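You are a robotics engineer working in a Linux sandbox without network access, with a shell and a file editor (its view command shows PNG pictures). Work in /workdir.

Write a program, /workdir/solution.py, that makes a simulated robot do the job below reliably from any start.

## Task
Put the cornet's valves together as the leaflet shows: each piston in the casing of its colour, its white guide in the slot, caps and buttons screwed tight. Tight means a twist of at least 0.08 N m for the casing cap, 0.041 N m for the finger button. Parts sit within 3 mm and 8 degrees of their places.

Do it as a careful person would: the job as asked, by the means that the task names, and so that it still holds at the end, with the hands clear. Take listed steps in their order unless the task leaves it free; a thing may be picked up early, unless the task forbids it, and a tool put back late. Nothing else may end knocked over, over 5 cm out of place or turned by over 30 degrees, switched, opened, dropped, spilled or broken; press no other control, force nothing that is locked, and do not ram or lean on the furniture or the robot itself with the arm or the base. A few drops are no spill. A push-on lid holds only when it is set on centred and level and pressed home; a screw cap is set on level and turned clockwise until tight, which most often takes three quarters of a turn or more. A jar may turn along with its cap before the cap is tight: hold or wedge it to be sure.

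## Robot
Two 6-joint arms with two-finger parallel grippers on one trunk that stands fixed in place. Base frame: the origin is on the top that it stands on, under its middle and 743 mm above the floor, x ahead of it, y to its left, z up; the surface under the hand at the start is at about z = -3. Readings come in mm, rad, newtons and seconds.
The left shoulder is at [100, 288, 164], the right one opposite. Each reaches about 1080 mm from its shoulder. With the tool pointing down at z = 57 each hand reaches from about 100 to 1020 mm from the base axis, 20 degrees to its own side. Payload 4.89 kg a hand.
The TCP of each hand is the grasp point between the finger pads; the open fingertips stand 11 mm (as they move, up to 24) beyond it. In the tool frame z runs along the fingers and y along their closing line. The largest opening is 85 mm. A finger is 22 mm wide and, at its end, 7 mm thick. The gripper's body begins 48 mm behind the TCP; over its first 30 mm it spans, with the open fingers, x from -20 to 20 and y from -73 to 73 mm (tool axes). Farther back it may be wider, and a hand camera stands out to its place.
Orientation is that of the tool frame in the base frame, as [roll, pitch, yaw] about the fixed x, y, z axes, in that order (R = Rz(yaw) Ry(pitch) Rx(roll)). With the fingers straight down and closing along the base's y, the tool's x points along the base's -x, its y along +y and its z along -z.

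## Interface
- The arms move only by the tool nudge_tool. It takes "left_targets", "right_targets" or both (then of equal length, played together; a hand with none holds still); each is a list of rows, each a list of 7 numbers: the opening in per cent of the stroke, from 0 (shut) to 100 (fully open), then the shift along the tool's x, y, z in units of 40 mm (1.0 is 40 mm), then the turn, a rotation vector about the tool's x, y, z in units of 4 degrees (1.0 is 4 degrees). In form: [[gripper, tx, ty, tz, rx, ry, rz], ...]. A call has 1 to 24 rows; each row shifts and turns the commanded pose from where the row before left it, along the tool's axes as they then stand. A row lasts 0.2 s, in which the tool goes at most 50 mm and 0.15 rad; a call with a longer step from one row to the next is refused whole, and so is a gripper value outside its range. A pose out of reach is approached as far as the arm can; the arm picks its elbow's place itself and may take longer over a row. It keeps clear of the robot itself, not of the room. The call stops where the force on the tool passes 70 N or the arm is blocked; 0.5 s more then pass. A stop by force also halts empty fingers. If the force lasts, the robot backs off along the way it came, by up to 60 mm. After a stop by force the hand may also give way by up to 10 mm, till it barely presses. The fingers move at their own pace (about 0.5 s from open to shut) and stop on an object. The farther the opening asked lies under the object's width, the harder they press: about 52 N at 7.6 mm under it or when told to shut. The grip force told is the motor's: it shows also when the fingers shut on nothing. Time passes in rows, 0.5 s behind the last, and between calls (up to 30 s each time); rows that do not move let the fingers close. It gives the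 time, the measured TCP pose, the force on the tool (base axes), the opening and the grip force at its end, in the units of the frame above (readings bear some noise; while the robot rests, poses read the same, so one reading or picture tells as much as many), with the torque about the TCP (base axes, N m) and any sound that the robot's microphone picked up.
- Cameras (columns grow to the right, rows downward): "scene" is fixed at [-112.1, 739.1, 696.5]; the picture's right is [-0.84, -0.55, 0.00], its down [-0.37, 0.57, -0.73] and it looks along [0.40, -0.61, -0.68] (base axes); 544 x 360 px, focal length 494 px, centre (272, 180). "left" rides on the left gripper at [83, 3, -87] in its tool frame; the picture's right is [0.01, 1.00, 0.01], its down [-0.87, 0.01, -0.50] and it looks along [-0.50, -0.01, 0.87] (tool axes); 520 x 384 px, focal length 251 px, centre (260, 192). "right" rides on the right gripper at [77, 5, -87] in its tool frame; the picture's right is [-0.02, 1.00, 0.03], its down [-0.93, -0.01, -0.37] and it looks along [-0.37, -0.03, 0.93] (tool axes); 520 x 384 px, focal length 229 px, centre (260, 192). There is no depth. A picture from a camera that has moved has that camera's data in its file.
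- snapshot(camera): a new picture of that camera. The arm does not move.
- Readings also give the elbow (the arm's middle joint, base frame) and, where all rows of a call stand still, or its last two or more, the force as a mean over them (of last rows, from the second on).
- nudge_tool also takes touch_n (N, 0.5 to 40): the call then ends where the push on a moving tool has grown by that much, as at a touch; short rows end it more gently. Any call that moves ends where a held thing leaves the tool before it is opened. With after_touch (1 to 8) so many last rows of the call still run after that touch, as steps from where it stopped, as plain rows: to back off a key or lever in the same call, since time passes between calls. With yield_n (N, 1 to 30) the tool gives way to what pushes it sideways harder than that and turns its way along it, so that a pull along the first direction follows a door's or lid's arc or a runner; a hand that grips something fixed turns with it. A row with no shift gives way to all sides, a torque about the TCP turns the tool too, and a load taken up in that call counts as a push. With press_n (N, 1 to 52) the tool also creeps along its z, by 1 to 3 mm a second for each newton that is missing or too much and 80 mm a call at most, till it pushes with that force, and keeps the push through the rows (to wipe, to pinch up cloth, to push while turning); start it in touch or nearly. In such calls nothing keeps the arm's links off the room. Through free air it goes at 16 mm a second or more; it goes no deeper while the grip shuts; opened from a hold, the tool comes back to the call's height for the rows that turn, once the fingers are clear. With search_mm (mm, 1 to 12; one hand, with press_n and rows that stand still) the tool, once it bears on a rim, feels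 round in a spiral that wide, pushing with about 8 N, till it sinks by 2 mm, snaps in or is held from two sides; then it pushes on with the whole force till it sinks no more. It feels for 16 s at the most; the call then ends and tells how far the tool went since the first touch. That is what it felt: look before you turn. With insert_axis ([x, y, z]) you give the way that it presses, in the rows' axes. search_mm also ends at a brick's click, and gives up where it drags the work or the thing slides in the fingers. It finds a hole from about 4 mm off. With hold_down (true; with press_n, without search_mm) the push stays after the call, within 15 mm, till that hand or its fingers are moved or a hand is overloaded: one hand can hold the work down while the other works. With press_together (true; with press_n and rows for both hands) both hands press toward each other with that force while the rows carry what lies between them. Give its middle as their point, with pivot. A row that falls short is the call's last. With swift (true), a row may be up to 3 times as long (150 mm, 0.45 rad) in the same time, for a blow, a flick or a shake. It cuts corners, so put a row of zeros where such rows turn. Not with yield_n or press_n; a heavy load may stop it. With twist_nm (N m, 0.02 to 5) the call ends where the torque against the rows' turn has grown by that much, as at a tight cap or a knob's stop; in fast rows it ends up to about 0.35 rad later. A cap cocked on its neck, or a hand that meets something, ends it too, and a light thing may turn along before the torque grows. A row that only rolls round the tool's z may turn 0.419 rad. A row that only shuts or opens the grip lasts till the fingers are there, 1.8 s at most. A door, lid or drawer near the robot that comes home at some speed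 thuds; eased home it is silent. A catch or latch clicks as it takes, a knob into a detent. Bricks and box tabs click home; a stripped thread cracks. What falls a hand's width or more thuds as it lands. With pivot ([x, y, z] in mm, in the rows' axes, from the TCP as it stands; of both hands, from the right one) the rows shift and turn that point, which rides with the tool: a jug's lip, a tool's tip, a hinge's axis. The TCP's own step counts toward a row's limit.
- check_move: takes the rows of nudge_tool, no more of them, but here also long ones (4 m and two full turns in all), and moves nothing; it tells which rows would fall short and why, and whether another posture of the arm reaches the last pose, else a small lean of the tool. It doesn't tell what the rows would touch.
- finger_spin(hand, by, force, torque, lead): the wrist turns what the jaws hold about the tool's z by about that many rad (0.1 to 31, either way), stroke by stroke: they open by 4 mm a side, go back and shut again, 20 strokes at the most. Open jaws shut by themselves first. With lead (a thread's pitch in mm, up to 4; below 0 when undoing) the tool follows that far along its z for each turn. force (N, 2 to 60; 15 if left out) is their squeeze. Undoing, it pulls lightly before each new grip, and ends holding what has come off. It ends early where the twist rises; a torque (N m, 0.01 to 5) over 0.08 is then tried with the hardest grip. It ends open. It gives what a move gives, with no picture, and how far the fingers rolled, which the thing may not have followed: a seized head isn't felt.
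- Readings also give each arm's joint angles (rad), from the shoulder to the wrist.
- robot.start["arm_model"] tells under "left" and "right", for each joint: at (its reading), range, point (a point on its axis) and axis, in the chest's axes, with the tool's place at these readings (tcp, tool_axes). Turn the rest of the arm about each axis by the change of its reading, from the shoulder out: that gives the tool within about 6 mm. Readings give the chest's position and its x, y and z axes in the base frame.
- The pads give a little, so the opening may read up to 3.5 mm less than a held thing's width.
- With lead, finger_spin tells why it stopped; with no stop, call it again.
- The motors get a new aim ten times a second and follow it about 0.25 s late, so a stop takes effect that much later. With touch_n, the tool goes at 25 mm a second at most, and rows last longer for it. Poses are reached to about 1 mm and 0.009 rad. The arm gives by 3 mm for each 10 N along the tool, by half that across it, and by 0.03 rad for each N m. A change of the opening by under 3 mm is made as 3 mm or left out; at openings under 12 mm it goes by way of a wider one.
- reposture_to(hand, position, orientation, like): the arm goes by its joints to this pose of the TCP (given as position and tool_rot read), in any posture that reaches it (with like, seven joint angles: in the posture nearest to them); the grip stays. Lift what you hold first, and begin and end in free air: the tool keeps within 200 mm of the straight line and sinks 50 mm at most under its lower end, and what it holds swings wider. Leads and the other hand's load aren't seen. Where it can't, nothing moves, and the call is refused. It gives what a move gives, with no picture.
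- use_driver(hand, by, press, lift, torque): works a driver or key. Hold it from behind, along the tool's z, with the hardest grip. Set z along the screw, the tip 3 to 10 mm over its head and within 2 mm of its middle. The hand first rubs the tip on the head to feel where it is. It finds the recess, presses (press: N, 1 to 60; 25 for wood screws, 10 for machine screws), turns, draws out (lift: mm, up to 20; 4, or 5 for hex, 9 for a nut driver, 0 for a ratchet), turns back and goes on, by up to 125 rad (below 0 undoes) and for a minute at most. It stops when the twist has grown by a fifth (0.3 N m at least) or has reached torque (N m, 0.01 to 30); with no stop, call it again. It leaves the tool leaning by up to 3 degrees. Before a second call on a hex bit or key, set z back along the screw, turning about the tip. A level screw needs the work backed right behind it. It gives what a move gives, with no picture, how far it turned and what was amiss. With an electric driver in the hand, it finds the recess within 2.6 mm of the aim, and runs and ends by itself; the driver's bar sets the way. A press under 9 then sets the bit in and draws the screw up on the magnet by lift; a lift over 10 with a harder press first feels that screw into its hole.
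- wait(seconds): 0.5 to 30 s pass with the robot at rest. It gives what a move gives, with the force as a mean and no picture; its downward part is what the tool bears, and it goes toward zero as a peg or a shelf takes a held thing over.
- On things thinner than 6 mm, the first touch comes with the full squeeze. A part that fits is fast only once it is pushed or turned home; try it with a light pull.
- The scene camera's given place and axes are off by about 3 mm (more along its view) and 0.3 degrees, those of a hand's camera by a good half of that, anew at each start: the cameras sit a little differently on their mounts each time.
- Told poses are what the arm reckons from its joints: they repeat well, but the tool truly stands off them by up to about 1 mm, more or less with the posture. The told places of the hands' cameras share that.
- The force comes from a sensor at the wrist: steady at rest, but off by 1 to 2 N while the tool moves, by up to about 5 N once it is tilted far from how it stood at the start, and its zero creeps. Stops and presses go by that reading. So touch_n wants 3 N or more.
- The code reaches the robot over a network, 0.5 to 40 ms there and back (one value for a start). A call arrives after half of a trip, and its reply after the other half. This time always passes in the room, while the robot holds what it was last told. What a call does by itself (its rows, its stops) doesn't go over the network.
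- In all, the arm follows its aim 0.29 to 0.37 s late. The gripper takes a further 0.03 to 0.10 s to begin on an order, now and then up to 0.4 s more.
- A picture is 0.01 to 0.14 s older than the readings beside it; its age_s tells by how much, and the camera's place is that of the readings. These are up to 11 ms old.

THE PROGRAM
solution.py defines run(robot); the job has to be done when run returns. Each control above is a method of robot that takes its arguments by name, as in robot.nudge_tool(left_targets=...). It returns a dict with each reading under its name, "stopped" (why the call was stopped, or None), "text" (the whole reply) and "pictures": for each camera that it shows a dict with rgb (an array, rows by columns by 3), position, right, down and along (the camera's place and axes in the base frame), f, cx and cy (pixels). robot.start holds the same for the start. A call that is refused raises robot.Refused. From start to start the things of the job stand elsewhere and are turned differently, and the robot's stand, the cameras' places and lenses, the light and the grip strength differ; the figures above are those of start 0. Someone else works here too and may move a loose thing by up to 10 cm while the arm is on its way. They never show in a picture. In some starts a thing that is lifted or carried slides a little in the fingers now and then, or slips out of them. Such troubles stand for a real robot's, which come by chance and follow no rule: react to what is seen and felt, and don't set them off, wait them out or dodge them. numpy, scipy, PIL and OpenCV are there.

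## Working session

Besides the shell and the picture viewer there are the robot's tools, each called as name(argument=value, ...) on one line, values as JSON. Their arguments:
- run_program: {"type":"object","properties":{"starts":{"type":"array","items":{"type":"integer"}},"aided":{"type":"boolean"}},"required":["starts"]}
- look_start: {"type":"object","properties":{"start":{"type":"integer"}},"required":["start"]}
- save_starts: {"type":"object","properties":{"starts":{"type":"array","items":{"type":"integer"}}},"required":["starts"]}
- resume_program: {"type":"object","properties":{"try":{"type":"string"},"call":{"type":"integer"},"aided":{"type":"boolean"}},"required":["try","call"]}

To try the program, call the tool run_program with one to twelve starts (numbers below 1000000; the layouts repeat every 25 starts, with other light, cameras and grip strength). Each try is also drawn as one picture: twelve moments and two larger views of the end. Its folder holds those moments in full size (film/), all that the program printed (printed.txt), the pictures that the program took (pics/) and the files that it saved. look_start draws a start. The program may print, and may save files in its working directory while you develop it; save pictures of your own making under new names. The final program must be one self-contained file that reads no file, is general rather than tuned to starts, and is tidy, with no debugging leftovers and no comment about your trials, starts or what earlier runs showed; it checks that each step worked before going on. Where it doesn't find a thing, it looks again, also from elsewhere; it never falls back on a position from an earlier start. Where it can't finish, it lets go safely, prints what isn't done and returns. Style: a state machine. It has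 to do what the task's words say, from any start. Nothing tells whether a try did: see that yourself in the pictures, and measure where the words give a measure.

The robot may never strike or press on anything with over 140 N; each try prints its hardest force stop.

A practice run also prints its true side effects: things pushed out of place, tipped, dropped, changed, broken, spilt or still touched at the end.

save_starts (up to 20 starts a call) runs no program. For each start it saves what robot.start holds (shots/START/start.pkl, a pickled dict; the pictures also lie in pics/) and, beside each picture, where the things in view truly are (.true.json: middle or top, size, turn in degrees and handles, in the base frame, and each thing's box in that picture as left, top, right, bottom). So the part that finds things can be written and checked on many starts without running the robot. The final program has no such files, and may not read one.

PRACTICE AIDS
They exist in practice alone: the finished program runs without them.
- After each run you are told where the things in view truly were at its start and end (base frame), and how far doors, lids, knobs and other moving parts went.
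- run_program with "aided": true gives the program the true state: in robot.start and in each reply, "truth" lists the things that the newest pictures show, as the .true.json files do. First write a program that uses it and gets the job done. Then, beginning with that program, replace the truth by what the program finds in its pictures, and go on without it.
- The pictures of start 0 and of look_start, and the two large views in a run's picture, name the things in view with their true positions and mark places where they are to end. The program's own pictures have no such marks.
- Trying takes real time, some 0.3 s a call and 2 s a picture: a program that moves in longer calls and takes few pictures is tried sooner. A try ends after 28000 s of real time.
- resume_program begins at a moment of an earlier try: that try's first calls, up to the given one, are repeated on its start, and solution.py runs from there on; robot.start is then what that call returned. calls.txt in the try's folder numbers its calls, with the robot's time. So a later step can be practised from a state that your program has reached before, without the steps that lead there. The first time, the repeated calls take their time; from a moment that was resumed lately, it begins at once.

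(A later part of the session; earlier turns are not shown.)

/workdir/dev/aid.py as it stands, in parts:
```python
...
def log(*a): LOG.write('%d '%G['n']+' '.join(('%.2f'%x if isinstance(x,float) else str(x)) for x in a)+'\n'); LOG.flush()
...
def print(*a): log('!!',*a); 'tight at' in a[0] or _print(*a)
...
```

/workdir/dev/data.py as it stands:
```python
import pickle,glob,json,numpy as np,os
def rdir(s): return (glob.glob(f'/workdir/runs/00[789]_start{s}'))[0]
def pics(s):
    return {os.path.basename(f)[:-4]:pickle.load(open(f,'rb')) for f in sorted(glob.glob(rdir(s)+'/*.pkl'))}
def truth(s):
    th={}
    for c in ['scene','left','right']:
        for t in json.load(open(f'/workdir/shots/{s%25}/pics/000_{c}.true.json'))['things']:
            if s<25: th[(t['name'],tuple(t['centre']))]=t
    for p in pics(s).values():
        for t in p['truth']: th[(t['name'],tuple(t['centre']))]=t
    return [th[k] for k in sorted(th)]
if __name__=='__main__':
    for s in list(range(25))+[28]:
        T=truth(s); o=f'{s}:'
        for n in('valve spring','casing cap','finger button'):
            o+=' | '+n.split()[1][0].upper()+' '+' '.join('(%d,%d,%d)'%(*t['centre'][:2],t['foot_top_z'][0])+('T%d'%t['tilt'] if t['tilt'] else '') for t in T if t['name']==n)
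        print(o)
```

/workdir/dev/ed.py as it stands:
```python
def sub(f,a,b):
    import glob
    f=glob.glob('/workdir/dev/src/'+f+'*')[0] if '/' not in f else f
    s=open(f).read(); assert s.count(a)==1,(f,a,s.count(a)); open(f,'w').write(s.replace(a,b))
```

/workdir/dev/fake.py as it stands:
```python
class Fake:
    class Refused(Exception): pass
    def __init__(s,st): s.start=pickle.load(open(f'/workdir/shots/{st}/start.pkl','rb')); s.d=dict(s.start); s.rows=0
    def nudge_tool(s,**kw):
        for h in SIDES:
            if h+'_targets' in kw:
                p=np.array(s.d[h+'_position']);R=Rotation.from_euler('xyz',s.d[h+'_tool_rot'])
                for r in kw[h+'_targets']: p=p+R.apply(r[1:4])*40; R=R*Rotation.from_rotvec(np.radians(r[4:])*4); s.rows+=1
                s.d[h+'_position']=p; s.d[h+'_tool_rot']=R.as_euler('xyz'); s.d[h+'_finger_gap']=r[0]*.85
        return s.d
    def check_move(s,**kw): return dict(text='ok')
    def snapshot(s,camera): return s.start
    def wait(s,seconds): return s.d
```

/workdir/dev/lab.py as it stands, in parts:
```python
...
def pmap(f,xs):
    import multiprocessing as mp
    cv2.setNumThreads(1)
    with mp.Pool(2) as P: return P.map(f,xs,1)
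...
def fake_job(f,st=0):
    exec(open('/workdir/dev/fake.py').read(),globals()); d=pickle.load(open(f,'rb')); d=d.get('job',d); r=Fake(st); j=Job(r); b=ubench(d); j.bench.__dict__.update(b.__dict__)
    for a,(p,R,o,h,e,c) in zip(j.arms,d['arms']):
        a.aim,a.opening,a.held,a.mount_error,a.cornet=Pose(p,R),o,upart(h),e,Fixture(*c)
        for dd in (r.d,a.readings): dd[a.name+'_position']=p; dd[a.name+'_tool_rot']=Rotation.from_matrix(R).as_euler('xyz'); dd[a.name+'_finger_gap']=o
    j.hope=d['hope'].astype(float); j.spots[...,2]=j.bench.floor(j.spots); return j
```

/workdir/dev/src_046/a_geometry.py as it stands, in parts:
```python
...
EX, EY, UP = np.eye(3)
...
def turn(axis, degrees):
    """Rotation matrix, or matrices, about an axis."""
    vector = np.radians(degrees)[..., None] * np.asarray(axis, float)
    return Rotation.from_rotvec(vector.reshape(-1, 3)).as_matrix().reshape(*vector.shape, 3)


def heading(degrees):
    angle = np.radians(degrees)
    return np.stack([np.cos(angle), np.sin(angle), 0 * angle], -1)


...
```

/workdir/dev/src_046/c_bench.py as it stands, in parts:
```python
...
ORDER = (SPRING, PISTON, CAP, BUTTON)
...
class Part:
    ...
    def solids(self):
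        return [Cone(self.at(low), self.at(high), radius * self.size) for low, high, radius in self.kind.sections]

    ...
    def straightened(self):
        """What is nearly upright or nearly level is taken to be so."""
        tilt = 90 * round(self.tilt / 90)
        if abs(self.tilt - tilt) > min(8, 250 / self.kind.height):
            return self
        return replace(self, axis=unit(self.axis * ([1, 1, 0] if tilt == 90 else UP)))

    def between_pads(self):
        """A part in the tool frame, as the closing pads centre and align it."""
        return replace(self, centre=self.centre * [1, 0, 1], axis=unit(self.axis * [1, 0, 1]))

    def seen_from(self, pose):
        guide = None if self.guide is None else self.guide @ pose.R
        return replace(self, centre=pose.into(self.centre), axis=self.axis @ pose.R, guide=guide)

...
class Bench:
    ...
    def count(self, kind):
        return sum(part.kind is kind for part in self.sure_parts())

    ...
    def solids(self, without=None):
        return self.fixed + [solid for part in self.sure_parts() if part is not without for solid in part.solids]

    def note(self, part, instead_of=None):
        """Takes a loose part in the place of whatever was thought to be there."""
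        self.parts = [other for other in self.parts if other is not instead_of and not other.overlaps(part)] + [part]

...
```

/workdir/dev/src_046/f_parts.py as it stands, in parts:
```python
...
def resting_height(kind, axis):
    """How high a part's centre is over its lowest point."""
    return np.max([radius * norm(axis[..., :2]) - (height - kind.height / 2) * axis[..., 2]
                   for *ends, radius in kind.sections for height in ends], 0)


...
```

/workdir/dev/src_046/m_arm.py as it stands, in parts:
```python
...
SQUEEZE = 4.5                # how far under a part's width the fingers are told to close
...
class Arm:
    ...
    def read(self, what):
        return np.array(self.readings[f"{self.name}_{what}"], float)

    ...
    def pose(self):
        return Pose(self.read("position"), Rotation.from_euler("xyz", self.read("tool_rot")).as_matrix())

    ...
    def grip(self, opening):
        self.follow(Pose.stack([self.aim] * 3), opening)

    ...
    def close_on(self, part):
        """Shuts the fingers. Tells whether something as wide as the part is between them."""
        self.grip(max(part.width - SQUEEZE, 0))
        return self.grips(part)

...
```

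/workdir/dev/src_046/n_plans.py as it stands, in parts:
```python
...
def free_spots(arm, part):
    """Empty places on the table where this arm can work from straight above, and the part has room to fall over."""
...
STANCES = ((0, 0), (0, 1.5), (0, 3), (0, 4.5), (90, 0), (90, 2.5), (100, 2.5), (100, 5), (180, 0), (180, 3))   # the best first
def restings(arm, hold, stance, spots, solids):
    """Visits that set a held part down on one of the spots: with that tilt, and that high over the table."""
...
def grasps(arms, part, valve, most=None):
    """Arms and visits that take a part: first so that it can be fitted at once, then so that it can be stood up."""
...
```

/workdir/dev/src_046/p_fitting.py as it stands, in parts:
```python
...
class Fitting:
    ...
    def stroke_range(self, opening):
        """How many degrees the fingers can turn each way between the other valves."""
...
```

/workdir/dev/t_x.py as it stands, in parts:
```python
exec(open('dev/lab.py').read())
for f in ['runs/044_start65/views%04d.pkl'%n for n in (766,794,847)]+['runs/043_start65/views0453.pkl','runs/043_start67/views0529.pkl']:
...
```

```bash
cd /workdir; awk '$1>=486 && $1<=671' runs/046_start72/log.txt | cut -c1-900; awk '$1>=807' runs/046_start72/log.txt | cut -c1-1500; awk '$1>=818 && $1<=900' runs/046_start72/raw.txt | cut -c1-200 | head -70
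```

```text
486   views left 4 [303.7   9.8   3.4] | true casing cap [ 0.3  0.2 -0.4] T0 Y54.0
486   rec cap[303.4   9.7   2.7] T0 s72 | true casing cap [0.6 0.3 0.3] T0 Y54.0
486 PICK left t922 cpu115 mem485
491   close True 25.50 25.34 19.8 [ 0.  -0.3  1.1]
492 CARRY left t942 cpu116 mem485
494 INSERT left t945 cpu116 mem485
496   sinks True to 13.90 at 12.3 [0. 0.] 0.00 [0.  0.1 0.4]
498   sinks True to -5.00 at -3.6* [0. 0.] 0.00 [0.1 0.8 0.3]
498 TIGHTEN left t954 cpu116 mem485
498   range 33
663 !! The red valve's cap is tight at 0.19 N m.
663   tw 10/1 10/1 10/0 10/1 10/0 0/1 0/0 0/1 -10/1 -70*/1 0*/0 -70*/1 -50*/1 -70*/1
663 RELEASE left t1211 cpu116 mem485
665 CHECK left t1215 cpu116 mem485
670    proud -0.40 True [-0.3  0.1  0.5] 13.20
671 CHOOSE cap blue cap[ 318.9 -267.4    8.2] T23 s52
671 EXAMINE right t1225 cpu116 mem485
   cap[303.7   9.8   3.4] T0 s76; cap[ 318.9 -267.4    8.2] T23 s52; button[ 360.2 -279.2    5.4] T0 s48; spring[323.9 364.9  16.5] T2 s43; cap[ 188.9 -488.7    3.7] T2 s43; spring[329.4  96.4  17.9] T1 s43; button[ 277.5 -313.8   15.7] T29 s40; spring[272.1 139.4  18.3] T0 s32; button[  98.9 -202.     6. ] T9 s29; cap[ 154.8 -396.5   10.7] T89 s13; button[ 161.5 -345.6   15.1] T179 s10; spring[667.3 545.7   5.6] T90 s9
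807   views left 4 [500.  320.    4.3] | true casing cap [ 2.  -1.  -1.3] T0 Y143.0
807   rec cap[501.4 318.5   2.8] T0 s69 | true casing cap [0.6 0.5 0.2] T0 Y143.0
807 PICK left t1509 cpu142 mem485
813   close True 25.20 25.34 19.7 [0.4 0.9 1.2]
814 CARRY left t1531 cpu143 mem485
816 INSERT left t1536 cpu143 mem485
818   sinks True to 13.90 at 12.3 [0. 0.] 0.00 [-0.6  0.   1. ]
820   sinks True to -5.00 at -3.6* [0. 0.] 0.00 [ 0.1 -0.7  0.9]
820 TIGHTEN left t1545 cpu143 mem485
820   range 22
2201   tw 30/1 30/1 10/2 10/1 20/1 20/1 10/0 10/1 20/0 10/0 10/1 10/1 10/1 20/1 -80*/0 -10/-0 -70*/0 -80*/1 -80*/0 -100*/1 -90*/1 -90*/1 -90*/1 -90*/1 -90*/0 -90*/1 -90*/0 -100*/1 -100*/0 -100*/0 -100*/1 -100*/0 -100*/0 -100*/1 -90*/0 -100*/0 -100*/1 -80*/1 -100*/1 -110*/1 -100*/1 -110*/2 -90*/1 50*/1 -90*/1 -100*/1 -100*/1 -90*/1 -90*/1 -80*/1 -110*/1 -80*/1 -80*/2 -90*/2 -90*/1 -100*/1
2201 !! CALL CAP
818 {'left_targets': 17, 'touch_n': 3.2} [192.7, -30.2, 173.1] [-3.14, 0.002, 1.519] [-0.2, 0.9, 1.5] [-0.13, -0.03, 0.01] 25.2 None
819 {'left_targets': 2, 'touch_n': 9.0} [192.7, -30.3, 163.8] [-3.14, 0.002, 1.519] [-0.1, 0.8, 1.7] [-0.11, -0.02, 0.02] 25.2 None
820 {'left_targets': 10, 'touch_n': 3.0} [193.1, -29.9, 157.1] [-3.14, 0.002, 1.519] [0.5, 0.2, 1.4] [-0.04, -0.01, 0.02] 25.2 stopped in row 9 (left hand): the force on the tool changed 
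821 {'left_targets': 4, 'twist_nm': 0.1} [193.2, -30.0, 157.1] [3.141, 0.002, 1.136] [3.4, 0.9, 1.4] [-0.08, -0.02, 0.03] 25.2 None
822 {'left_targets': 3} [192.2, -30.4, 157.1] [3.141, 0.002, 1.136] [0.3, 0.7, 1.2] [-0.09, 0.02, 0.01] 30.8 None
823 {'left_targets': 8} [192.1, -30.3, 154.6] [3.14, 0.002, 1.902] [-0.2, 0.3, 0.9] [-0.03, -0.04, 0.01] 30.8 None
824 {'left_targets': 3} [192.6, -30.3, 154.9] [3.14, 0.002, 1.902] [0.2, 1.2, 1.3] [-0.18, -0.03, 0.01] 25.2 None
825 {'left_targets': 8, 'twist_nm': 0.1} [192.9, -30.2, 154.8] [3.136, 0.0, 1.134] [2.8, 1.1, 0.8] [-0.08, -0.11, 0.03] 25.2 None
826 {'left_targets': 3} [192.0, -30.1, 154.5] [-3.14, 0.003, 1.135] [-0.1, 1.1, 0.7] [-0.16, -0.03, 0.01] 30.8 None
827 {'left_targets': 8} [191.9, -30.1, 154.3] [-3.14, -0.002, 1.908] [-0.1, 0.7, 1.2] [-0.1, -0.02, 0.0] 30.8 None
828 {'left_targets': 3} [192.5, -30.0, 154.6] [-3.142, -0.004, 1.908] [0.0, 4.6, 2.2] [-0.08, -0.02, 0.01] 25.2 None
829 {'left_targets': 8, 'twist_nm': 0.1} [192.9, -30.1, 154.5] [3.138, -0.007, 1.139] [2.5, 4.2, 1.7] [-0.02, -0.09, 0.01] 25.2 None
830 {'left_targets': 3} [192.9, -30.1, 154.5] [3.14, -0.007, 1.139] [-0.3, 0.7, 0.7] [-0.11, -0.06, 0.0] 30.8 None
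831 {'left_targets': 8} [191.9, -30.1, 154.2] [3.141, 0.0, 1.897] [-0.2, 0.9, 0.9] [-0.11, -0.03, 0.0] 30.8 None
832 {'left_targets': 3} [192.7, -29.7, 154.4] [3.141, 0.0, 1.899] [1.7, 2.0, 1.4] [-0.15, -0.14, 0.0] 25.5 None
833 {'left_targets': 8, 'twist_nm': 0.1} [193.0, -29.9, 154.3] [3.138, -0.007, 1.134] [3.3, 3.7, 1.0] [-0.05, -0.07, 0.01] 25.5 None
834 {'left_targets': 3} [193.1, -29.9, 154.3] [3.14, -0.007, 1.134] [-0.4, 0.5, 0.7] [-0.08, -0.07, 0.0] 30.8 None
835 {'left_targets': 8} [192.2, -30.0, 155.1] [-3.136, 0.002, 1.907] [-0.1, 0.3, 0.3] [-0.04, -0.04, 0.01] 30.8 None
836 {'left_targets': 3} [192.9, -30.0, 155.4] [-3.14, 0.0, 1.903] [2.9, 1.2, 0.5] [-0.1, -0.1, -0.01] 25.5 None
837 {'left_targets': 8, 'twist_nm': 0.1} [193.1, -30.1, 155.3] [3.14, -0.003, 1.14] [2.9, 1.0, 0.6] [-0.03, -0.06, 0.02] 25.5 None
838 {'left_targets': 3} [192.1, -30.1, 155.1] [3.14, -0.003, 1.131] [-0.2, 0.8, 0.7] [-0.11, -0.05, 0.01] 30.8 None
839 {'left_targets': 8} [192.1, -30.0, 155.1] [-3.141, 0.003, 1.906] [-0.3, 0.6, 0.2] [-0.07, -0.05, 0.0] 30.8 None
840 {'left_targets': 3} [192.7, -29.9, 155.2] [-3.141, 0.003, 1.906] [-0.2, 0.5, 0.5] [-0.07, -0.06, 0.0] 25.5 None
841 {'left_targets': 8, 'twist_nm': 0.1} [193.0, -29.9, 155.2] [3.136, 0.004, 1.136] [3.1, 0.8, 0.9] [-0.07, -0.08, 0.02] 25.5 None
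842 {'left_targets': 3} [192.1, -30.2, 155.2] [-3.14, 0.007, 1.136] [0.1, 0.9, 0.7] [-0.13, 0.0, 0.0] 30.8 None
843 {'left_targets': 8} [192.1, -30.2, 155.1] [3.14, 0.0, 1.902] [-0.2, 1.1, 0.4] [-0.15, -0.04, 0.01] 30.8 None
844 {'left_targets': 3} [192.6, -29.9, 155.2] [3.138, -0.004, 1.902] [0.1, 4.2, 1.2] [-0.06, -0.05, -0.01] 25.5 None
845 {'left_targets': 8, 'twist_nm': 0.1} [193.0, -30.0, 155.1] [-3.142, -0.005, 1.133] [3.0, 0.9, 0.5] [-0.03, -0.23, 0.01] 25.5 None
846 {'left_targets': 3} [192.0, -29.9, 155.0] [-3.142, -0.005, 1.133] [-0.3, 0.8, 0.9] [-0.11, -0.05, 0.0] 30.5 None
847 {'left_targets': 8} [192.2, -30.2, 155.7] [3.14, 0.0, 1.904] [-0.1, 0.9, 0.6] [-0.13, -0.01, 0.01] 30.8 None
848 {'left_targets': 3} [192.7, -30.1, 155.8] [3.138, 0.0, 1.904] [2.1, 1.5, 0.7] [-0.11, -0.08, 0.0] 25.5 None
849 {'left_targets': 8, 'twist_nm': 0.1} [193.0, -30.2, 155.7] [3.14, -0.002, 1.14] [3.3, 1.1, 1.1] [-0.08, -0.17, 0.01] 25.5 None
850 {'left_targets': 3} [193.1, -30.2, 155.7] [-3.142, 0.0, 1.14] [-0.3, 0.5, 0.7] [-0.07, -0.06, 0.0] 30.0 None
851 {'left_targets': 8} [192.1, -30.1, 155.6] [3.14, 0.0, 1.901] [-0.1, 0.8, 0.6] [-0.12, -0.04, 0.0] 30.0 None
852 {'left_targets': 3} [192.7, -30.1, 155.7] [-3.138, -0.005, 1.903] [-0.1, 4.7, 1.4] [-0.06, -0.16, 0.0] 25.5 None
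853 {'left_targets': 8, 'twist_nm': 0.1} [193.1, -30.1, 155.6] [-3.14, -0.002, 1.136] [3.4, 1.0, 0.3] [-0.06, -0.23, 0.02] 25.5 None
854 {'left_targets': 3} [192.3, -30.1, 155.5] [-3.138, -0.002, 1.136] [0.2, 0.4, 0.9] [-0.05, 0.02, 0.0] 30.5 None
855 {'left_targets': 8} [192.2, -30.0, 155.3] [-3.14, -0.002, 1.903] [-0.2, 0.6, 0.1] [-0.09, -0.05, 0.0] 30.5 None
856 {'left_targets': 3} [192.8, -29.8, 155.4] [3.141, -0.002, 1.901] [2.4, 1.2, 0.7] [-0.05, -0.05, 0.0] 25.5 None
857 {'left_targets': 8, 'twist_nm': 0.1} [193.0, -29.9, 155.4] [3.138, -0.002, 1.14] [3.5, 1.7, 0.5] [-0.08, -0.12, 0.01] 25.5 None
858 {'left_targets': 3} [192.4, -30.9, 155.2] [-3.138, 0.005, 1.136] [0.0, 1.0, 0.5] [-0.13, -0.01, 0.01] 30.8 None
859 {'left_targets': 8} [192.3, -30.4, 155.1] [-3.14, -0.002, 1.904] [-0.2, 0.9, 0.6] [-0.12, -0.03, 0.0] 30.8 None
860 {'left_targets': 3} [192.9, -30.4, 155.2] [3.14, 0.0, 1.906] [3.4, 1.2, 1.0] [-0.09, -0.05, 0.01] 25.5 None
861 {'left_targets': 8, 'twist_nm': 0.1} [192.9, -30.3, 155.1] [3.135, -0.002, 1.138] [3.1, 1.4, 0.9] [-0.1, -0.08, 0.01] 25.5 None
862 {'left_targets': 3} [192.0, -30.4, 155.1] [3.135, -0.002, 1.138] [-0.1, 0.9, 0.8] [-0.12, -0.03, -0.01] 30.8 None
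863 {'left_targets': 8} [192.3, -30.3, 154.9] [3.138, 0.002, 1.902] [-0.3, 0.8, 0.6] [-0.1, -0.05, 0.0] 30.8 None
864 {'left_targets': 3} [192.6, -29.8, 155.3] [-3.14, 0.0, 1.902] [3.0, 1.2, 0.5] [-0.12, -0.13, -0.01] 25.5 None
865 {'left_targets': 8, 'twist_nm': 0.1} [193.0, -29.9, 155.2] [3.14, -0.004, 1.136] [3.0, 0.8, 0.9] [-0.04, -0.09, 0.01] 25.5 None
866 {'left_targets': 3} [192.1, -30.0, 155.2] [-3.135, 0.002, 1.136] [-0.4, 0.2, 0.5] [-0.02, -0.07, 0.0] 30.8 None
867 {'left_targets': 8} [192.1, -30.0, 155.0] [-3.142, 0.0, 1.904] [0.0, 0.6, 0.5] [-0.09, -0.02, 0.0] 30.8 None
868 {'left_targets': 3} [192.6, -29.9, 155.2] [3.138, -0.003, 1.906] [-0.3, 4.4, 1.0] [-0.06, -0.13, 0.01] 25.2 None
869 {'left_targets': 8, 'twist_nm': 0.1} [192.9, -30.0, 155.1] [3.136, -0.003, 1.134] [2.8, 4.7, 0.8] [-0.08, -0.14, 0.01] 25.2 None
870 {'left_targets': 3} [193.0, -30.0, 155.1] [3.14, -0.004, 1.134] [-0.6, 0.7, 0.3] [-0.1, -0.1, 0.0] 30.8 None
871 {'left_targets': 8} [191.9, -30.2, 155.4] [3.141, 0.002, 1.906] [-0.7, 1.0, 0.6] [-0.15, -0.11, 0.0] 30.8 None
872 {'left_targets': 3} [192.7, -30.1, 155.7] [3.138, -0.002, 1.906] [-0.3, 4.1, 0.9] [-0.05, -0.07, 0.0] 25.2 None
873 {'left_targets': 8, 'twist_nm': 0.1} [193.0, -30.1, 155.5] [3.138, -0.003, 1.133] [2.8, 0.4, 0.7] [0.01, -0.11, 0.02] 25.2 None
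874 {'left_targets': 3} [192.0, -30.2, 155.5] [-3.138, 0.0, 1.133] [-0.7, 0.4, 0.6] [-0.06, -0.1, 0.0] 30.8 None
875 {'left_targets': 8} [192.0, -30.1, 155.2] [-3.138, 0.0, 1.904] [-0.2, 0.7, 0.6] [-0.1, -0.04, 0.0] 30.8 None
876 {'left_targets': 3} [192.7, -29.9, 155.1] [-3.141, -0.003, 1.904] [-0.3, 4.3, 0.9] [-0.05, -0.08, 0.0] 25.2 None
877 {'left_targets': 8, 'twist_nm': 0.1} [192.9, -30.0, 155.1] [3.138, -0.003, 1.421] [-0.3, 0.4, 0.5] [-0.06, -0.05, -0.08] 25.5 stopped in row 7 (left hand): the torque grew by the amount 
878 {'left_targets': 3} [192.9, -30.0, 155.1] [3.138, -0.003, 1.407] [-0.1, 0.2, 0.5] [-0.04, -0.02, 0.07] 25.5 None
879 {'left_targets': 3} [192.9, -30.0, 155.1] [3.136, -0.005, 1.374] [3.0, 0.7, 0.6] [-0.06, -0.04, 0.07] 25.5 None
880 {'left_targets': 3} [192.9, -30.1, 155.2] [3.138, -0.004, 1.346] [2.8, 1.1, 0.7] [-0.12, -0.1, 0.1] 25.5 None
881 {'left_targets': 3} [192.9, -30.2, 155.2] [3.136, -0.005, 1.321] [2.5, 0.9, 0.1] [-0.12, -0.11, 0.07] 25.5 None
882 {'left_targets': 3} [193.0, -30.2, 155.2] [-3.14, -0.002, 1.297] [0.1, 0.8, 0.2] [-0.13, -0.13, 0.1] 25.5 None
883 {'left_targets': 3} [192.9, -30.3, 155.2] [3.138, 0.005, 1.264] [2.0, 1.0, 0.5] [-0.11, -0.18, 0.08] 25.5 None
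884 {'left_targets': 3} [192.8, -30.4, 155.4] [3.135, 0.003, 1.238] [2.8, 1.0, 0.2] [-0.12, -0.09, 0.06] 25.5 None
885 {'left_targets': 3} [192.7, -30.6, 155.5] [3.133, 0.003, 1.215] [2.5, 0.7, 0.1] [-0.14, -0.09, 0.06] 25.5 None
886 {'left_targets': 3} [192.7, -30.8, 155.5] [3.138, 0.0, 1.181] [2.7, 0.9, 0.3] [-0.12, -0.16, 0.03] 25.2 None
887 {'left_targets': 3} [192.7, -30.8, 155.5] [3.138, 0.0, 1.155] [-0.2, 0.9, 0.4] [-0.14, -0.07, 0.02] 25.2 None
```

```bash
cd /workdir; cat > dev/t_tw.py <<'E'
import glob,re,sys
R=[]
for d in sorted(sum((glob.glob('runs/'+p) for p in sys.argv[1:]),[])):
    try: L=open(d+'/log.txt').read().split('\n')
    except: continue
    F=None; o=[]; Fs=[]; t='-'
    for l in L:
        w=l.split()
        if len(w)>5 and w[1]=='close' and w[2]=='True': F=float(w[5]); W=float(w[4])
        if 'tight at' in l: t=w[-3][1:]
        if len(w)>2 and w[1]=='tw': o.append('%s%d/%d%s'%('c' if W>20 else 'b',l.count('*'),len(w)-2,t)); Fs.append(F); t='-'
    if Fs: R.append((sorted(Fs)[len(Fs)//2],d[5:].replace('start',''),' '.join(o)))
for r in sorted(R): print(*r)
E
python3 dev/t_tw.py '03[5-9]*' '04[1236]*' | awk 'NR<=30 || NR%4==0'
```

```text
16.9 043_96 c1/11.31 c1/1.33 c1/17.30 b1/8.13 b1/8.13 b1/10.12
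17.4 039_36 c1/10.23 c1/10.21 c2/14.21 b1/8.12 b1/8.15 b1/9.13
18.0 035_43 c1/11.20 c1/11.20 c2/17.22 b1/8.13 b1/8.12 b1/9.12
18.2 038_36 c1/10.23 c1/10.25 c1/13.23
18.6 038_46 c1/11.29 c1/11.22 c1/28.19 b2/9.12 b3/9.18 b2/10.14
18.8 035_34 c1/14.19 c1/14.24 c1/22.26 b1/10.19 b1/10.13
19.0 035_30 c1/10.26 c1/10.25 c1/15.20 b1/8.13 b1/8.12 b2/10.15
19.2 046_81 c3/18.21 c1/15.20 c2/26.22 b2/11.14 b1/11.13 b1/14.13
19.5 039_44 c1/12.22 c1/12.19 c1/17.22 b1/10.13 b1/10.12 b1/11.13
19.6 042_61 c1/10.31 c1/10.26 c1/14.29 b1/8.18 b1/8.19 b1/9.19
19.8 046_72 c5/14.19 c1/10.21 c41/56-
20.9 041_26 c1/12.30 c1/12.23 c1/18.34 b1/10.16 b1/10.18 b1/11.13
21.0 038_40 c1/12.20 c1/12.23 c1/18.24 b1/8.14 b1/8.18 b1/10.20
21.6 041_47 c1/11.24 c1/11.23 c1/16.20 b1/8.15 b1/8.12 b1/10.13
22.1 039_47 c1/11.22 c1/11.25 c2/17.27 b1/8.13 b1/8.12 b1/12.13
22.2 035_35 c1/13.21 c1/13.19
22.3 038_49 c1/13.19 c1/14.22 c1/20.22 b1/10.12 b2/10.14
23.5 035_62 c1/13.22 c1/13.22 c1/20.19 b1/10.15 b1/10.17 b1/12.12
23.5 042_54 c1/14.37 c1/14.20 c2/21.22 b1/10.14 b1/10.19 b1/12.13
23.9 041_87 c1/12.25 c1/13.19 c1/20.24 b1/10.15 b1/10.15 b2/12.12
24.0 042_55 c1/10.30 c1/10.19 c1/14.21 b1/8.12 b2/10.12 b1/9.12
25.3 043_73 c1/12.30 c1/12.30 c1/17.28 b1/9.20 b1/9.18 b1/10.20
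25.6 043_70 c1/14.19 c1/14.19 c2/22.20 b1/9.14 b1/9.12 b2/12.14
26.1 046_76 c1/12.22 c1/12.41 c1/17.40 b1/10.20 b1/10.22 b1/11.21
26.7 039_49 c1/13.27 c1/14.19 c1/20.31 b1/10.12 b3/10.12 b1/12.12
27.3 035_32 c2/15.37 c1/15.29 c1/21.36 b1/10.15 b1/10.15 b1/12.22
28.0 046_78 c1/11.24 c1/10.28 c1/15.25 b1/8.14 b1/8.15 b1/9.13
28.2 043_69 c1/12.19 c1/12.31 c1/16.33 b2/10.16 b1/10.14 b2/11.17
28.3 041_56 c2/16.23 c1/15.22 c2/24.21 b1/11.12 b2/11.13 b1/13.13
28.8 039_71 c1/11.21 c1/11.27 c1/17.25 b2/9.15 b1/9.20 b1/10.17
29.3 042_64 c1/13.24 c1/14.23 c1/21.21 b1/9.12 b1/9.16 b1/12.14
30.7 038_42 c1/13.23 c1/14.19 c1/20.26 b1/10.17 b1/10.14 b1/12.15
33.6 038_25 c1/13.31 c1/13.23 c1/18.26 b1/10.14 b1/10.17 b1/12.14
35.1 046_75 c1/14.53 c1/12.44 c1/18.55 b1/10.27 b1/10.22 b1/11.18
36.2 035_31 c1/15.23 c1/15.19 c1/23.20 b1/11.14 b1/11.20
38.5 043_68 c1/11.23 c1/11.24 c2/17.25 b1/8.13 b1/8.19 b1/9.13
46.7 042_53 c1/10.43 c1/10.27 c1/15.61 b1/8.24 b1/8.25 b1/9.12
```

```bash
cd /workdir/dev && PYTHONPATH=. python3 - <<'E'
from ed import sub
sub('p_','''        reach, height, turned = self.stroke_range(opening), self.height, 0.0
        arm.held = None
        while turned < 1500:
            slack, start, self.spin = self.twist, arm.pose, -reach
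''','''        reach, height, turned, slips = self.stroke_range(opening), self.height, 0.0, 0
        arm.held = None
        while turned < 1600 and slips < 8:
            wanted = kind.twist * max(2 - slips / 3, 1) + 0.03      # as much to spare as the pads' friction allows
            slack, start, self.spin = self.twist, arm.pose, -reach
''')
sub('p_','''            while stiff and self.spin > -reach and self.twist - slack < 2 * kind.twist + 0.03:
''','''            slips += bool(stiff) and self.spin > 8 - reach
            while stiff and self.spin > -reach and self.twist - slack < wanted:
''')
sub('p_','''            twist = self.twist - slack
            if twist >= 2 * kind.twist + 0.03:
                return twist
''','''            if self.twist - slack >= wanted:
                return self.twist - slack
''')
sub('p_','if not arm.close_on(self.hold):','if not arm.close_on(self.hold, hard=slips or turned > 1000):')
sub('m_','''    def close_on(self, part):
        """Shuts the fingers. Tells whether something as wide as the part is between them."""
        self.grip(max(part.width - SQUEEZE, 0))''','''    def close_on(self, part, hard=False):
        """Shuts the fingers. Tells whether something as wide as the part is between them."""
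        self.grip(0 if hard else max(part.width - SQUEEZE, 0))''')
E
cd ..; cat > dev/sl.sh <<'E'
#!/bin/bash
# short log: sl.sh run from to
awk -v a=${2:-0} -v b=${3:-99999} '$1+0>=a && $1+0<=b' runs/$1/log.txt | grep -v "^[0-9]*   views\|tw \|sinks True\|slide\|press\|proud\|range\|RELEASE\|CHECK\|CARRY\|TIGHTEN\|RECOVER\|DISAGREE\|STOP\|on stem True" | cut -c1-130 | sed 's/ t[0-9]* cpu.*//' | awk '/SEARCH/{printf "S%s ",$1; next} /CHOOSE/{c=$0; next} /EXAMINE/{print ""; print c; next} {print}' | grep -v '^$'
E
chmod +x dev/sl.sh; dev/sl.sh 046_start65 700
```

```text
706   rec button[ 172.2 -286.    -2.5] T0 s40 | true finger button [-0.2  0.  -0.5] T0 Y-9.0
706 PICK left
713   close True 15.70 15.72 38.5 [ 0.6 -0.7  0.7]
716 INSERT left
758 !! The red valve's button is tight at 0.13 N m.
765 CHOOSE button blue button[ 352.3 -271.2    5.2] T2 s41
786   rec button[ 352.5 -271.5    4.5] T0 s35 | true finger button [0.5 0.5 0.5] T0 Y16.0
786 PICK right
792   close True 15.70 15.72 37.6 [ 0.1 -0.6  0.2]
795 INSERT right
838 !! The blue valve's button is tight at 0.17 N m.
845 CHOOSE button green button[ 144.2 -148.9   -3.3] T179 s39
864   rec button[ 144.1 -148.5   -3.1] T179 s43 | true finger button [-0.1 -0.5  0.1] T180 Y159.0
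864 PICK right
869   close True 15.00 15.72 37.4 [-0.1 -0.7 -0.2]
870 SET_DOWN right
876 CHOOSE button green button[400.  -80.   -2.6] T180 s43
895   rec button[399.8 -79.5  -3.3] T179 s37 | true finger button [-0.8  0.5  0.3] T180 Y18.0
895 PICK right
900   close True 15.70 15.72 37.4 [ 0.4 -0.5 -0.1]
901 SET_DOWN right
906 CHOOSE button green button[400.  -80.   -2.6] T180 s37
925   rec button[399.9 -80.2  -3.6] T179 s38 | true finger button [0.1 0.2 0.6] T180 Y42.0
925 PICK right
931   close True 15.70 15.72 37.6 [-0.2 -1.1 -0.4]
932 SET_DOWN right
937 CHOOSE button green button[400.  -80.   -2.6] T180 s38
956   rec button[399.9 -79.5  -3.3] T179 s37 | true finger button [-0.9  0.5  0.3] T180 Y-90.0
956 PICK right
961   close True 15.70 15.72 36.4 [ 0.  -0.4 -0.1]
962 SET_DOWN right
967 CHOOSE button green button[400.  -80.   -2.6] T180 s37
986   rec button[399.8 -79.6  -3.3] T176 s39 | true finger button [ 0.2 -0.4  0.3] T180 Y60.0
986 PICK right
992   close True 15.70 15.72 37.5 [ 0.6 -0.6 -0.3]
993 SET_DOWN right
998 CHOOSE button green button[400.  -80.   -2.6] T180 s39
1017   rec button[399.7 -80.1  -3.3] T179 s40 | true finger button [-0.7  0.1  0.3] T180 Y-83.0
1017 PICK right
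1017 !! Setback: no hand gets at the button.
1017 CHOOSE button green button[399.7 -80.1  -3.3] T180 s9
1034   rec button[399.7 -80.2  -3.1] T179 s39 | true finger button [-0.7  0.2  0.1] T180 Y-83.0
1034 PICK right
1039   close True 15.70 15.72 38.6 [-0.1 -0.7 -0.1]
1040 SET_DOWN right
1045 CHOOSE button green button[400.  -80.   -2.6] T180 s39
1064   rec button[400.4 -79.4  -3.4] T178 s35 | true finger button [-0.4  0.4  0.4] T180 Y-9.0
1064 PICK right
1070   close True 15.70 15.72 39.1 [ 0.3 -0.4  0.1]
1071 SET_DOWN right
1076 CHOOSE button green button[400.  -80.   -2.6] T180 s35
1095   rec button[399.8 -79.7  -3.4] T179 s40 | true finger button [ 0.2 -0.3  0.4] T180 Y-120.0
1095 PICK right
1100   close True 15.70 15.72 37.7 [ 0.  -1.3 -0.4]
1101 SET_DOWN right
1106 CHOOSE button green button[400.  -80.   -2.6] T180 s40
1125   rec button[400.6 -80.2  -3.3] T179 s38 | true finger button [-0.6  0.2  0.3] T180 Y-102.0
1125 PICK right
1131   close True 15.70 15.72 39.1 [ 0.  -0.7 -0.1]
1132 SET_DOWN right
1137 CHOOSE button green button[400.  -80.   -2.6] T180 s38
1156   rec button[400.4 -79.5  -3.6] T178 s39 | true finger button [-0.4 -0.5  0.6] T180 Y117.0
1156 PICK right
1161   close True 15.00 15.72 37.8 [ 0.4 -1.  -0.7]
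1162 SET_DOWN right
1167 CHOOSE button green button[400.  -80.   -2.6] T180 s39
1186   rec button[400.3 -79.8  -3.4] T179 s39 | true finger button [-0.3 -0.2  0.4] T180 Y-108.0
1186 PICK right
1186 !! Setback: no hand gets at the button.
1186 CHOOSE button green button[400.3 -79.8  -3.4] T180 s9
1203   rec button[400.2 -79.8  -3.6] T179 s37 | true finger button [-0.2 -0.2  0.6] T180 Y-108.0
1203 PICK right
1209   close True 15.70 15.72 36.5 [ 0.1 -1.5 -0.6]
1210 SET_DOWN right
1215 CHOOSE button green button[400.  -80.   -2.6] T180 s37
1234   rec button[399.9 -79.6  -3.5] T179 s40 | true finger button [0.1 0.6 0.5] T180 Y139.0
1234 PICK right
1240   close True 15.00 15.72 37.8 [-0.1 -0.8 -0.9]
1241 SET_DOWN right
1246 CHOOSE button green button[400.  -80.   -2.6] T180 s40
1265   rec button[400.4 -80.2  -3.3] T179 s37 | true finger button [-0.4  0.2  0.3] T180 Y-3.0
1265 PICK right
1270   close True 15.70 15.72 36.3 [-0.3 -0.5 -0.6]
1271 SET_DOWN right
1276 CHOOSE button green button[400.  -80.   -2.6] T180 s37
1295   rec button[400.  -79.7  -3.3] T179 s37 | true finger button [ 0.  -0.3  0.3] T180 Y83.0
1295 PICK right
1300   close True 15.70 15.72 38.7 [-0.6 -0.8 -0.8]
1301 SET_DOWN right
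1306 CHOOSE button green button[400.  -80.   -2.6] T180 s37
1325   rec button[400.2 -79.9  -3.3] T179 s38 | true finger button [-0.2 -0.1  0.3] T180 Y104.0
1325 PICK right
1330   close True 15.70 15.72 40.6 [ 0.1 -1.  -0.5]
1331 SET_DOWN right
1336 CHOOSE button green button[400.  -80.   -2.6] T180 s38
1355   rec button[400.  -79.5  -3.7] T179 s39 | true finger button [0.  0.5 0.7] T180 Y-129.0
1355 PICK right
1361   close True 15.70 15.72 39.3 [ 0.  -1.3 -0.9]
1362 SET_DOWN right
1367 CHOOSE button green button[400.  -80.   -2.6] T180 s39
1386   rec button[400.4 -80.7  -3.2] T179 s37 | true finger button [-0.4  0.7  0.2] T180 Y74.0
1386 PICK right
1392   close True 15.00 15.72 40.9 [-0.2 -1.  -1. ]
1393 SET_DOWN right
1398 CHOOSE button green button[400.  -80.   -2.6] T180 s37
1417   rec button[400.2 -79.7  -3.3] T179 s38 | true finger button [-0.2 -0.3  0.3] T180 Y-78.0
1417 PICK right
1417 !! Setback: no hand gets at the button.
1417 CHOOSE button green button[400.2 -79.7  -3.3] T180 s9
1434   rec button[400.1 -79.5  -3.6] T179 s39 | true finger button [-0.1 -0.5  0.6] T180 Y-78.0
1434 PICK right
1440   close True 15.70 15.72 33.2 [-0.6 -1.  -0.4]
1441 SET_DOWN right
1446 CHOOSE button green button[400.  -80.   -2.6] T180 s39
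1465   rec button[399.2 -79.8  -3.3] T179 s39 | true finger button [-0.2 -0.2  0.3] T180 Y137.0
1465 PICK right
1470   close True 15.00 15.72 37.2 [-0.2 -0.7 -0.5]
1471 SET_DOWN right
1476 CHOOSE button green button[400.  -80.   -2.6] T180 s39
1495   rec button[400.7 -79.4  -3.6] T179 s38 | true finger button [-0.7  0.4  0.6] T180 Y-138.0
1495 PICK right
1500   close True 15.70 15.72 40.5 [ 0.  -0.7 -0.1]
1501 SET_DOWN right
1506 CHOOSE button green button[400.  -80.   -2.6] T180 s38
1525   rec button[399.6 -79.6  -3.2] T178 s39 | true finger button [-0.6 -0.4  0.2] T180 Y-119.0
1525 PICK right
1531   close True 15.70 15.72 40.4 [-0.4 -1.4  0.3]
1532 SET_DOWN right
1537 CHOOSE button green button[400.  -80.   -2.6] T180 s39
1556   rec button[399.6 -80.2  -3.4] T179 s40 | true finger button [-0.6  0.2  0.4] T180 Y124.0
1556 PICK right
1561   close True 15.70 15.72 37.4 [-0.3 -1.3  0. ]
1562 SET_DOWN right
1567 CHOOSE button green button[400.  -80.   -2.6] T180 s40
1586   rec button[400.1 -80.2  -3.4] T179 s37 | true finger button [-0.1  0.2  0.4] T180 Y-91.0
1586 PICK right
1594   close True 15.70 15.72 36.5 [ 0.3 -1.5  0.9]
1595 SET_DOWN left
1601 CHOOSE button green button[400.   80.   -2.6] T180 s37
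1620   rec button[400.1  79.6  -2.5] T179 s34 | true finger button [-0.1  0.4 -0.5] T180 Y92.0
1620 PICK left
1627   close True 15.00 15.72 39.0 [-2.6  3.9  5. ]
1628 SET_DOWN left
1634 CHOOSE button green button[400.   80.    2.3] T99 s34
1654   rec button[401.2  77.1  -1.9] T90 s26 | true finger button [-0.2 -0.1 -0.1] T90 Y-151.0
1654 PICK left
1662   close True 15.70 15.72 38.3 [-0.5  2.1  0.1]
1663 SET_DOWN right
1669 CHOOSE button green button[400.  -80.   -1.1] T0 s26
1688   rec button[399.7 -79.5  -3.4] T0 s51 | true finger button [ 0.3 -0.5  0.4] T0 Y-97.0
1688 PICK right
1694   close True 15.70 15.72 38.6 [-0.2 -0.2 -0.3]
1697 INSERT right
1742 !! The green valve's button is tight at 0.16 N m.
1749 FINISH right
1751 !! The valves are put together.
```

```bash
cd /workdir; cat > dev/t_flip.py <<'E'
exec(open('dev/lab.py').read())
def one(c):
    kind,tilt,k,dz=c; kind=ORDER[kind]; j=fake_job('runs/046_start65/job0906.pkl'); b=j.bench; b.parts=[]
    ax=turn(heading(40),tilt)@UP; p=Part(kind,k,np.array([380,-150,b.level+dz+k*resting_height(kind,ax)]),ax).straightened(); b.note(p)
    for a,g in grasps(j.arms[::-1],p,b.valves[2]):
        h=p.seen_from(g.pose); S=b.solids(p); sp=free_spots(a,p); o=[]
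        for e in (0,-.6,.6):
            hh=replace(p,centre=p.centre+e*UP).seen_from(g.pose).between_pads(); o.append(next((s for s in STANCES if any(restings(a,hh,s,sp,S))),None))
        return '%d%s:%s'%(np.degrees(np.arccos(-g.pose.R[2,2])).round(),'P'*(g.push>5),'/'.join('%d+%g'%s if s else '-' for s in o))
KS=(.9,.92,.95,1,1.05,1.1)
for kind,tilt in ((3,180),(2,180),(3,90),(2,90),(3,52),(0,90)):
    for dz in eval(sys.argv[1]): print(ORDER[kind].name,tilt,dz,*pmap(one,[(kind,tilt,k,dz) for k in KS]))
E
OMP_NUM_THREADS=1 timeout 570 python3 dev/t_flip.py '(0,-.6)'
```

```text
button 180 0 60:100+2.5/100+2.5/100+2.5 60:100+2.5/100+2.5/100+2.5 60:100+2.5/100+2.5/100+2.5 60:100+2.5/100+2.5/100+2.5 60:100+2.5/100+2.5/100+2.5 60:100+2.5/100+2.5/100+2.5
button 180 -0.6 0P:180+0/180+0/180+0 0P:180+0/180+0/180+0 0P:180+0/180+0/180+0 60:100+2.5/100+2.5/100+2.5 60:100+2.5/100+2.5/100+2.5 60:100+2.5/100+2.5/100+2.5
cap 180 0 60:90+0/90+0/90+0 60:90+0/90+0/90+0 60:90+0/90+0/90+0 60:90+0/90+0/90+0 60:90+0/90+0/90+0 60:90+0/90+0/90+0
cap 180 -0.6 60:90+0/90+0/90+0 60:90+0/90+0/90+0 60:90+0/90+0/90+0 60:90+0/90+0/90+0 60:90+0/90+0/90+0 60:90+0/90+0/90+0
button 90 0 60:0+3/0+3/0+3 60:0+3/0+3/0+3 60:0+1.5/0+1.5/0+1.5 60:0+1.5/0+1.5/0+1.5 60:0+0/0+0/0+0 50:0+0/0+0/0+0
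button 90 -0.6 60:0+3/0+3/0+3 60:0+3/0+3/0+3 60:0+3/0+3/0+3 60:0+1.5/0+1.5/0+1.5 60:0+0/0+0/0+0 60:0+1.5/0+1.5/0+1.5
cap 90 0 30:0+3/0+3/0+3 30:0+0/0+0/0+0 30:0+0/0+0/0+0 30:0+0/0+0/0+0 30:0+0/0+0/0+0 40:0+0/0+0/0+0
cap 90 -0.6 30:0+3/0+3/0+3 30:0+3/0+3/0+3 40:0+3/0+3/0+3 30:0+0/0+0/0+0 30:0+0/0+0/0+0 30:0+0/0+0/0+0
button 52 0 52:0+0/0+0/0+0 52:0+0/0+0/0+0 52:0+0/0+0/0+0 52:0+0/0+0/0+0 52:0+0/0+0/0+0 52:0+0/0+0/0+0
button 52 -0.6 52:0+0/0+0/0+0 52:0+0/0+0/0+0 52:0+0/0+0/0+0 52:0+0/0+0/0+0 52:0+0/0+0/0+0 52:0+0/0+0/0+0
spring 90 0 60:0+0/0+0/0+0 60:0+0/0+0/0+0 60:0+0/0+0/0+0 60:0+0/0+0/0+0 60:0+0/0+0/0+0 60:0+0/0+0/0+0
spring 90 -0.6 60:0+0/0+0/0+0 60:0+0/0+0/0+0 60:0+0/0+0/0+0 60:0+0/0+0/0+0 60:0+0/0+0/0+0 60:0+0/0+0/0+0
```

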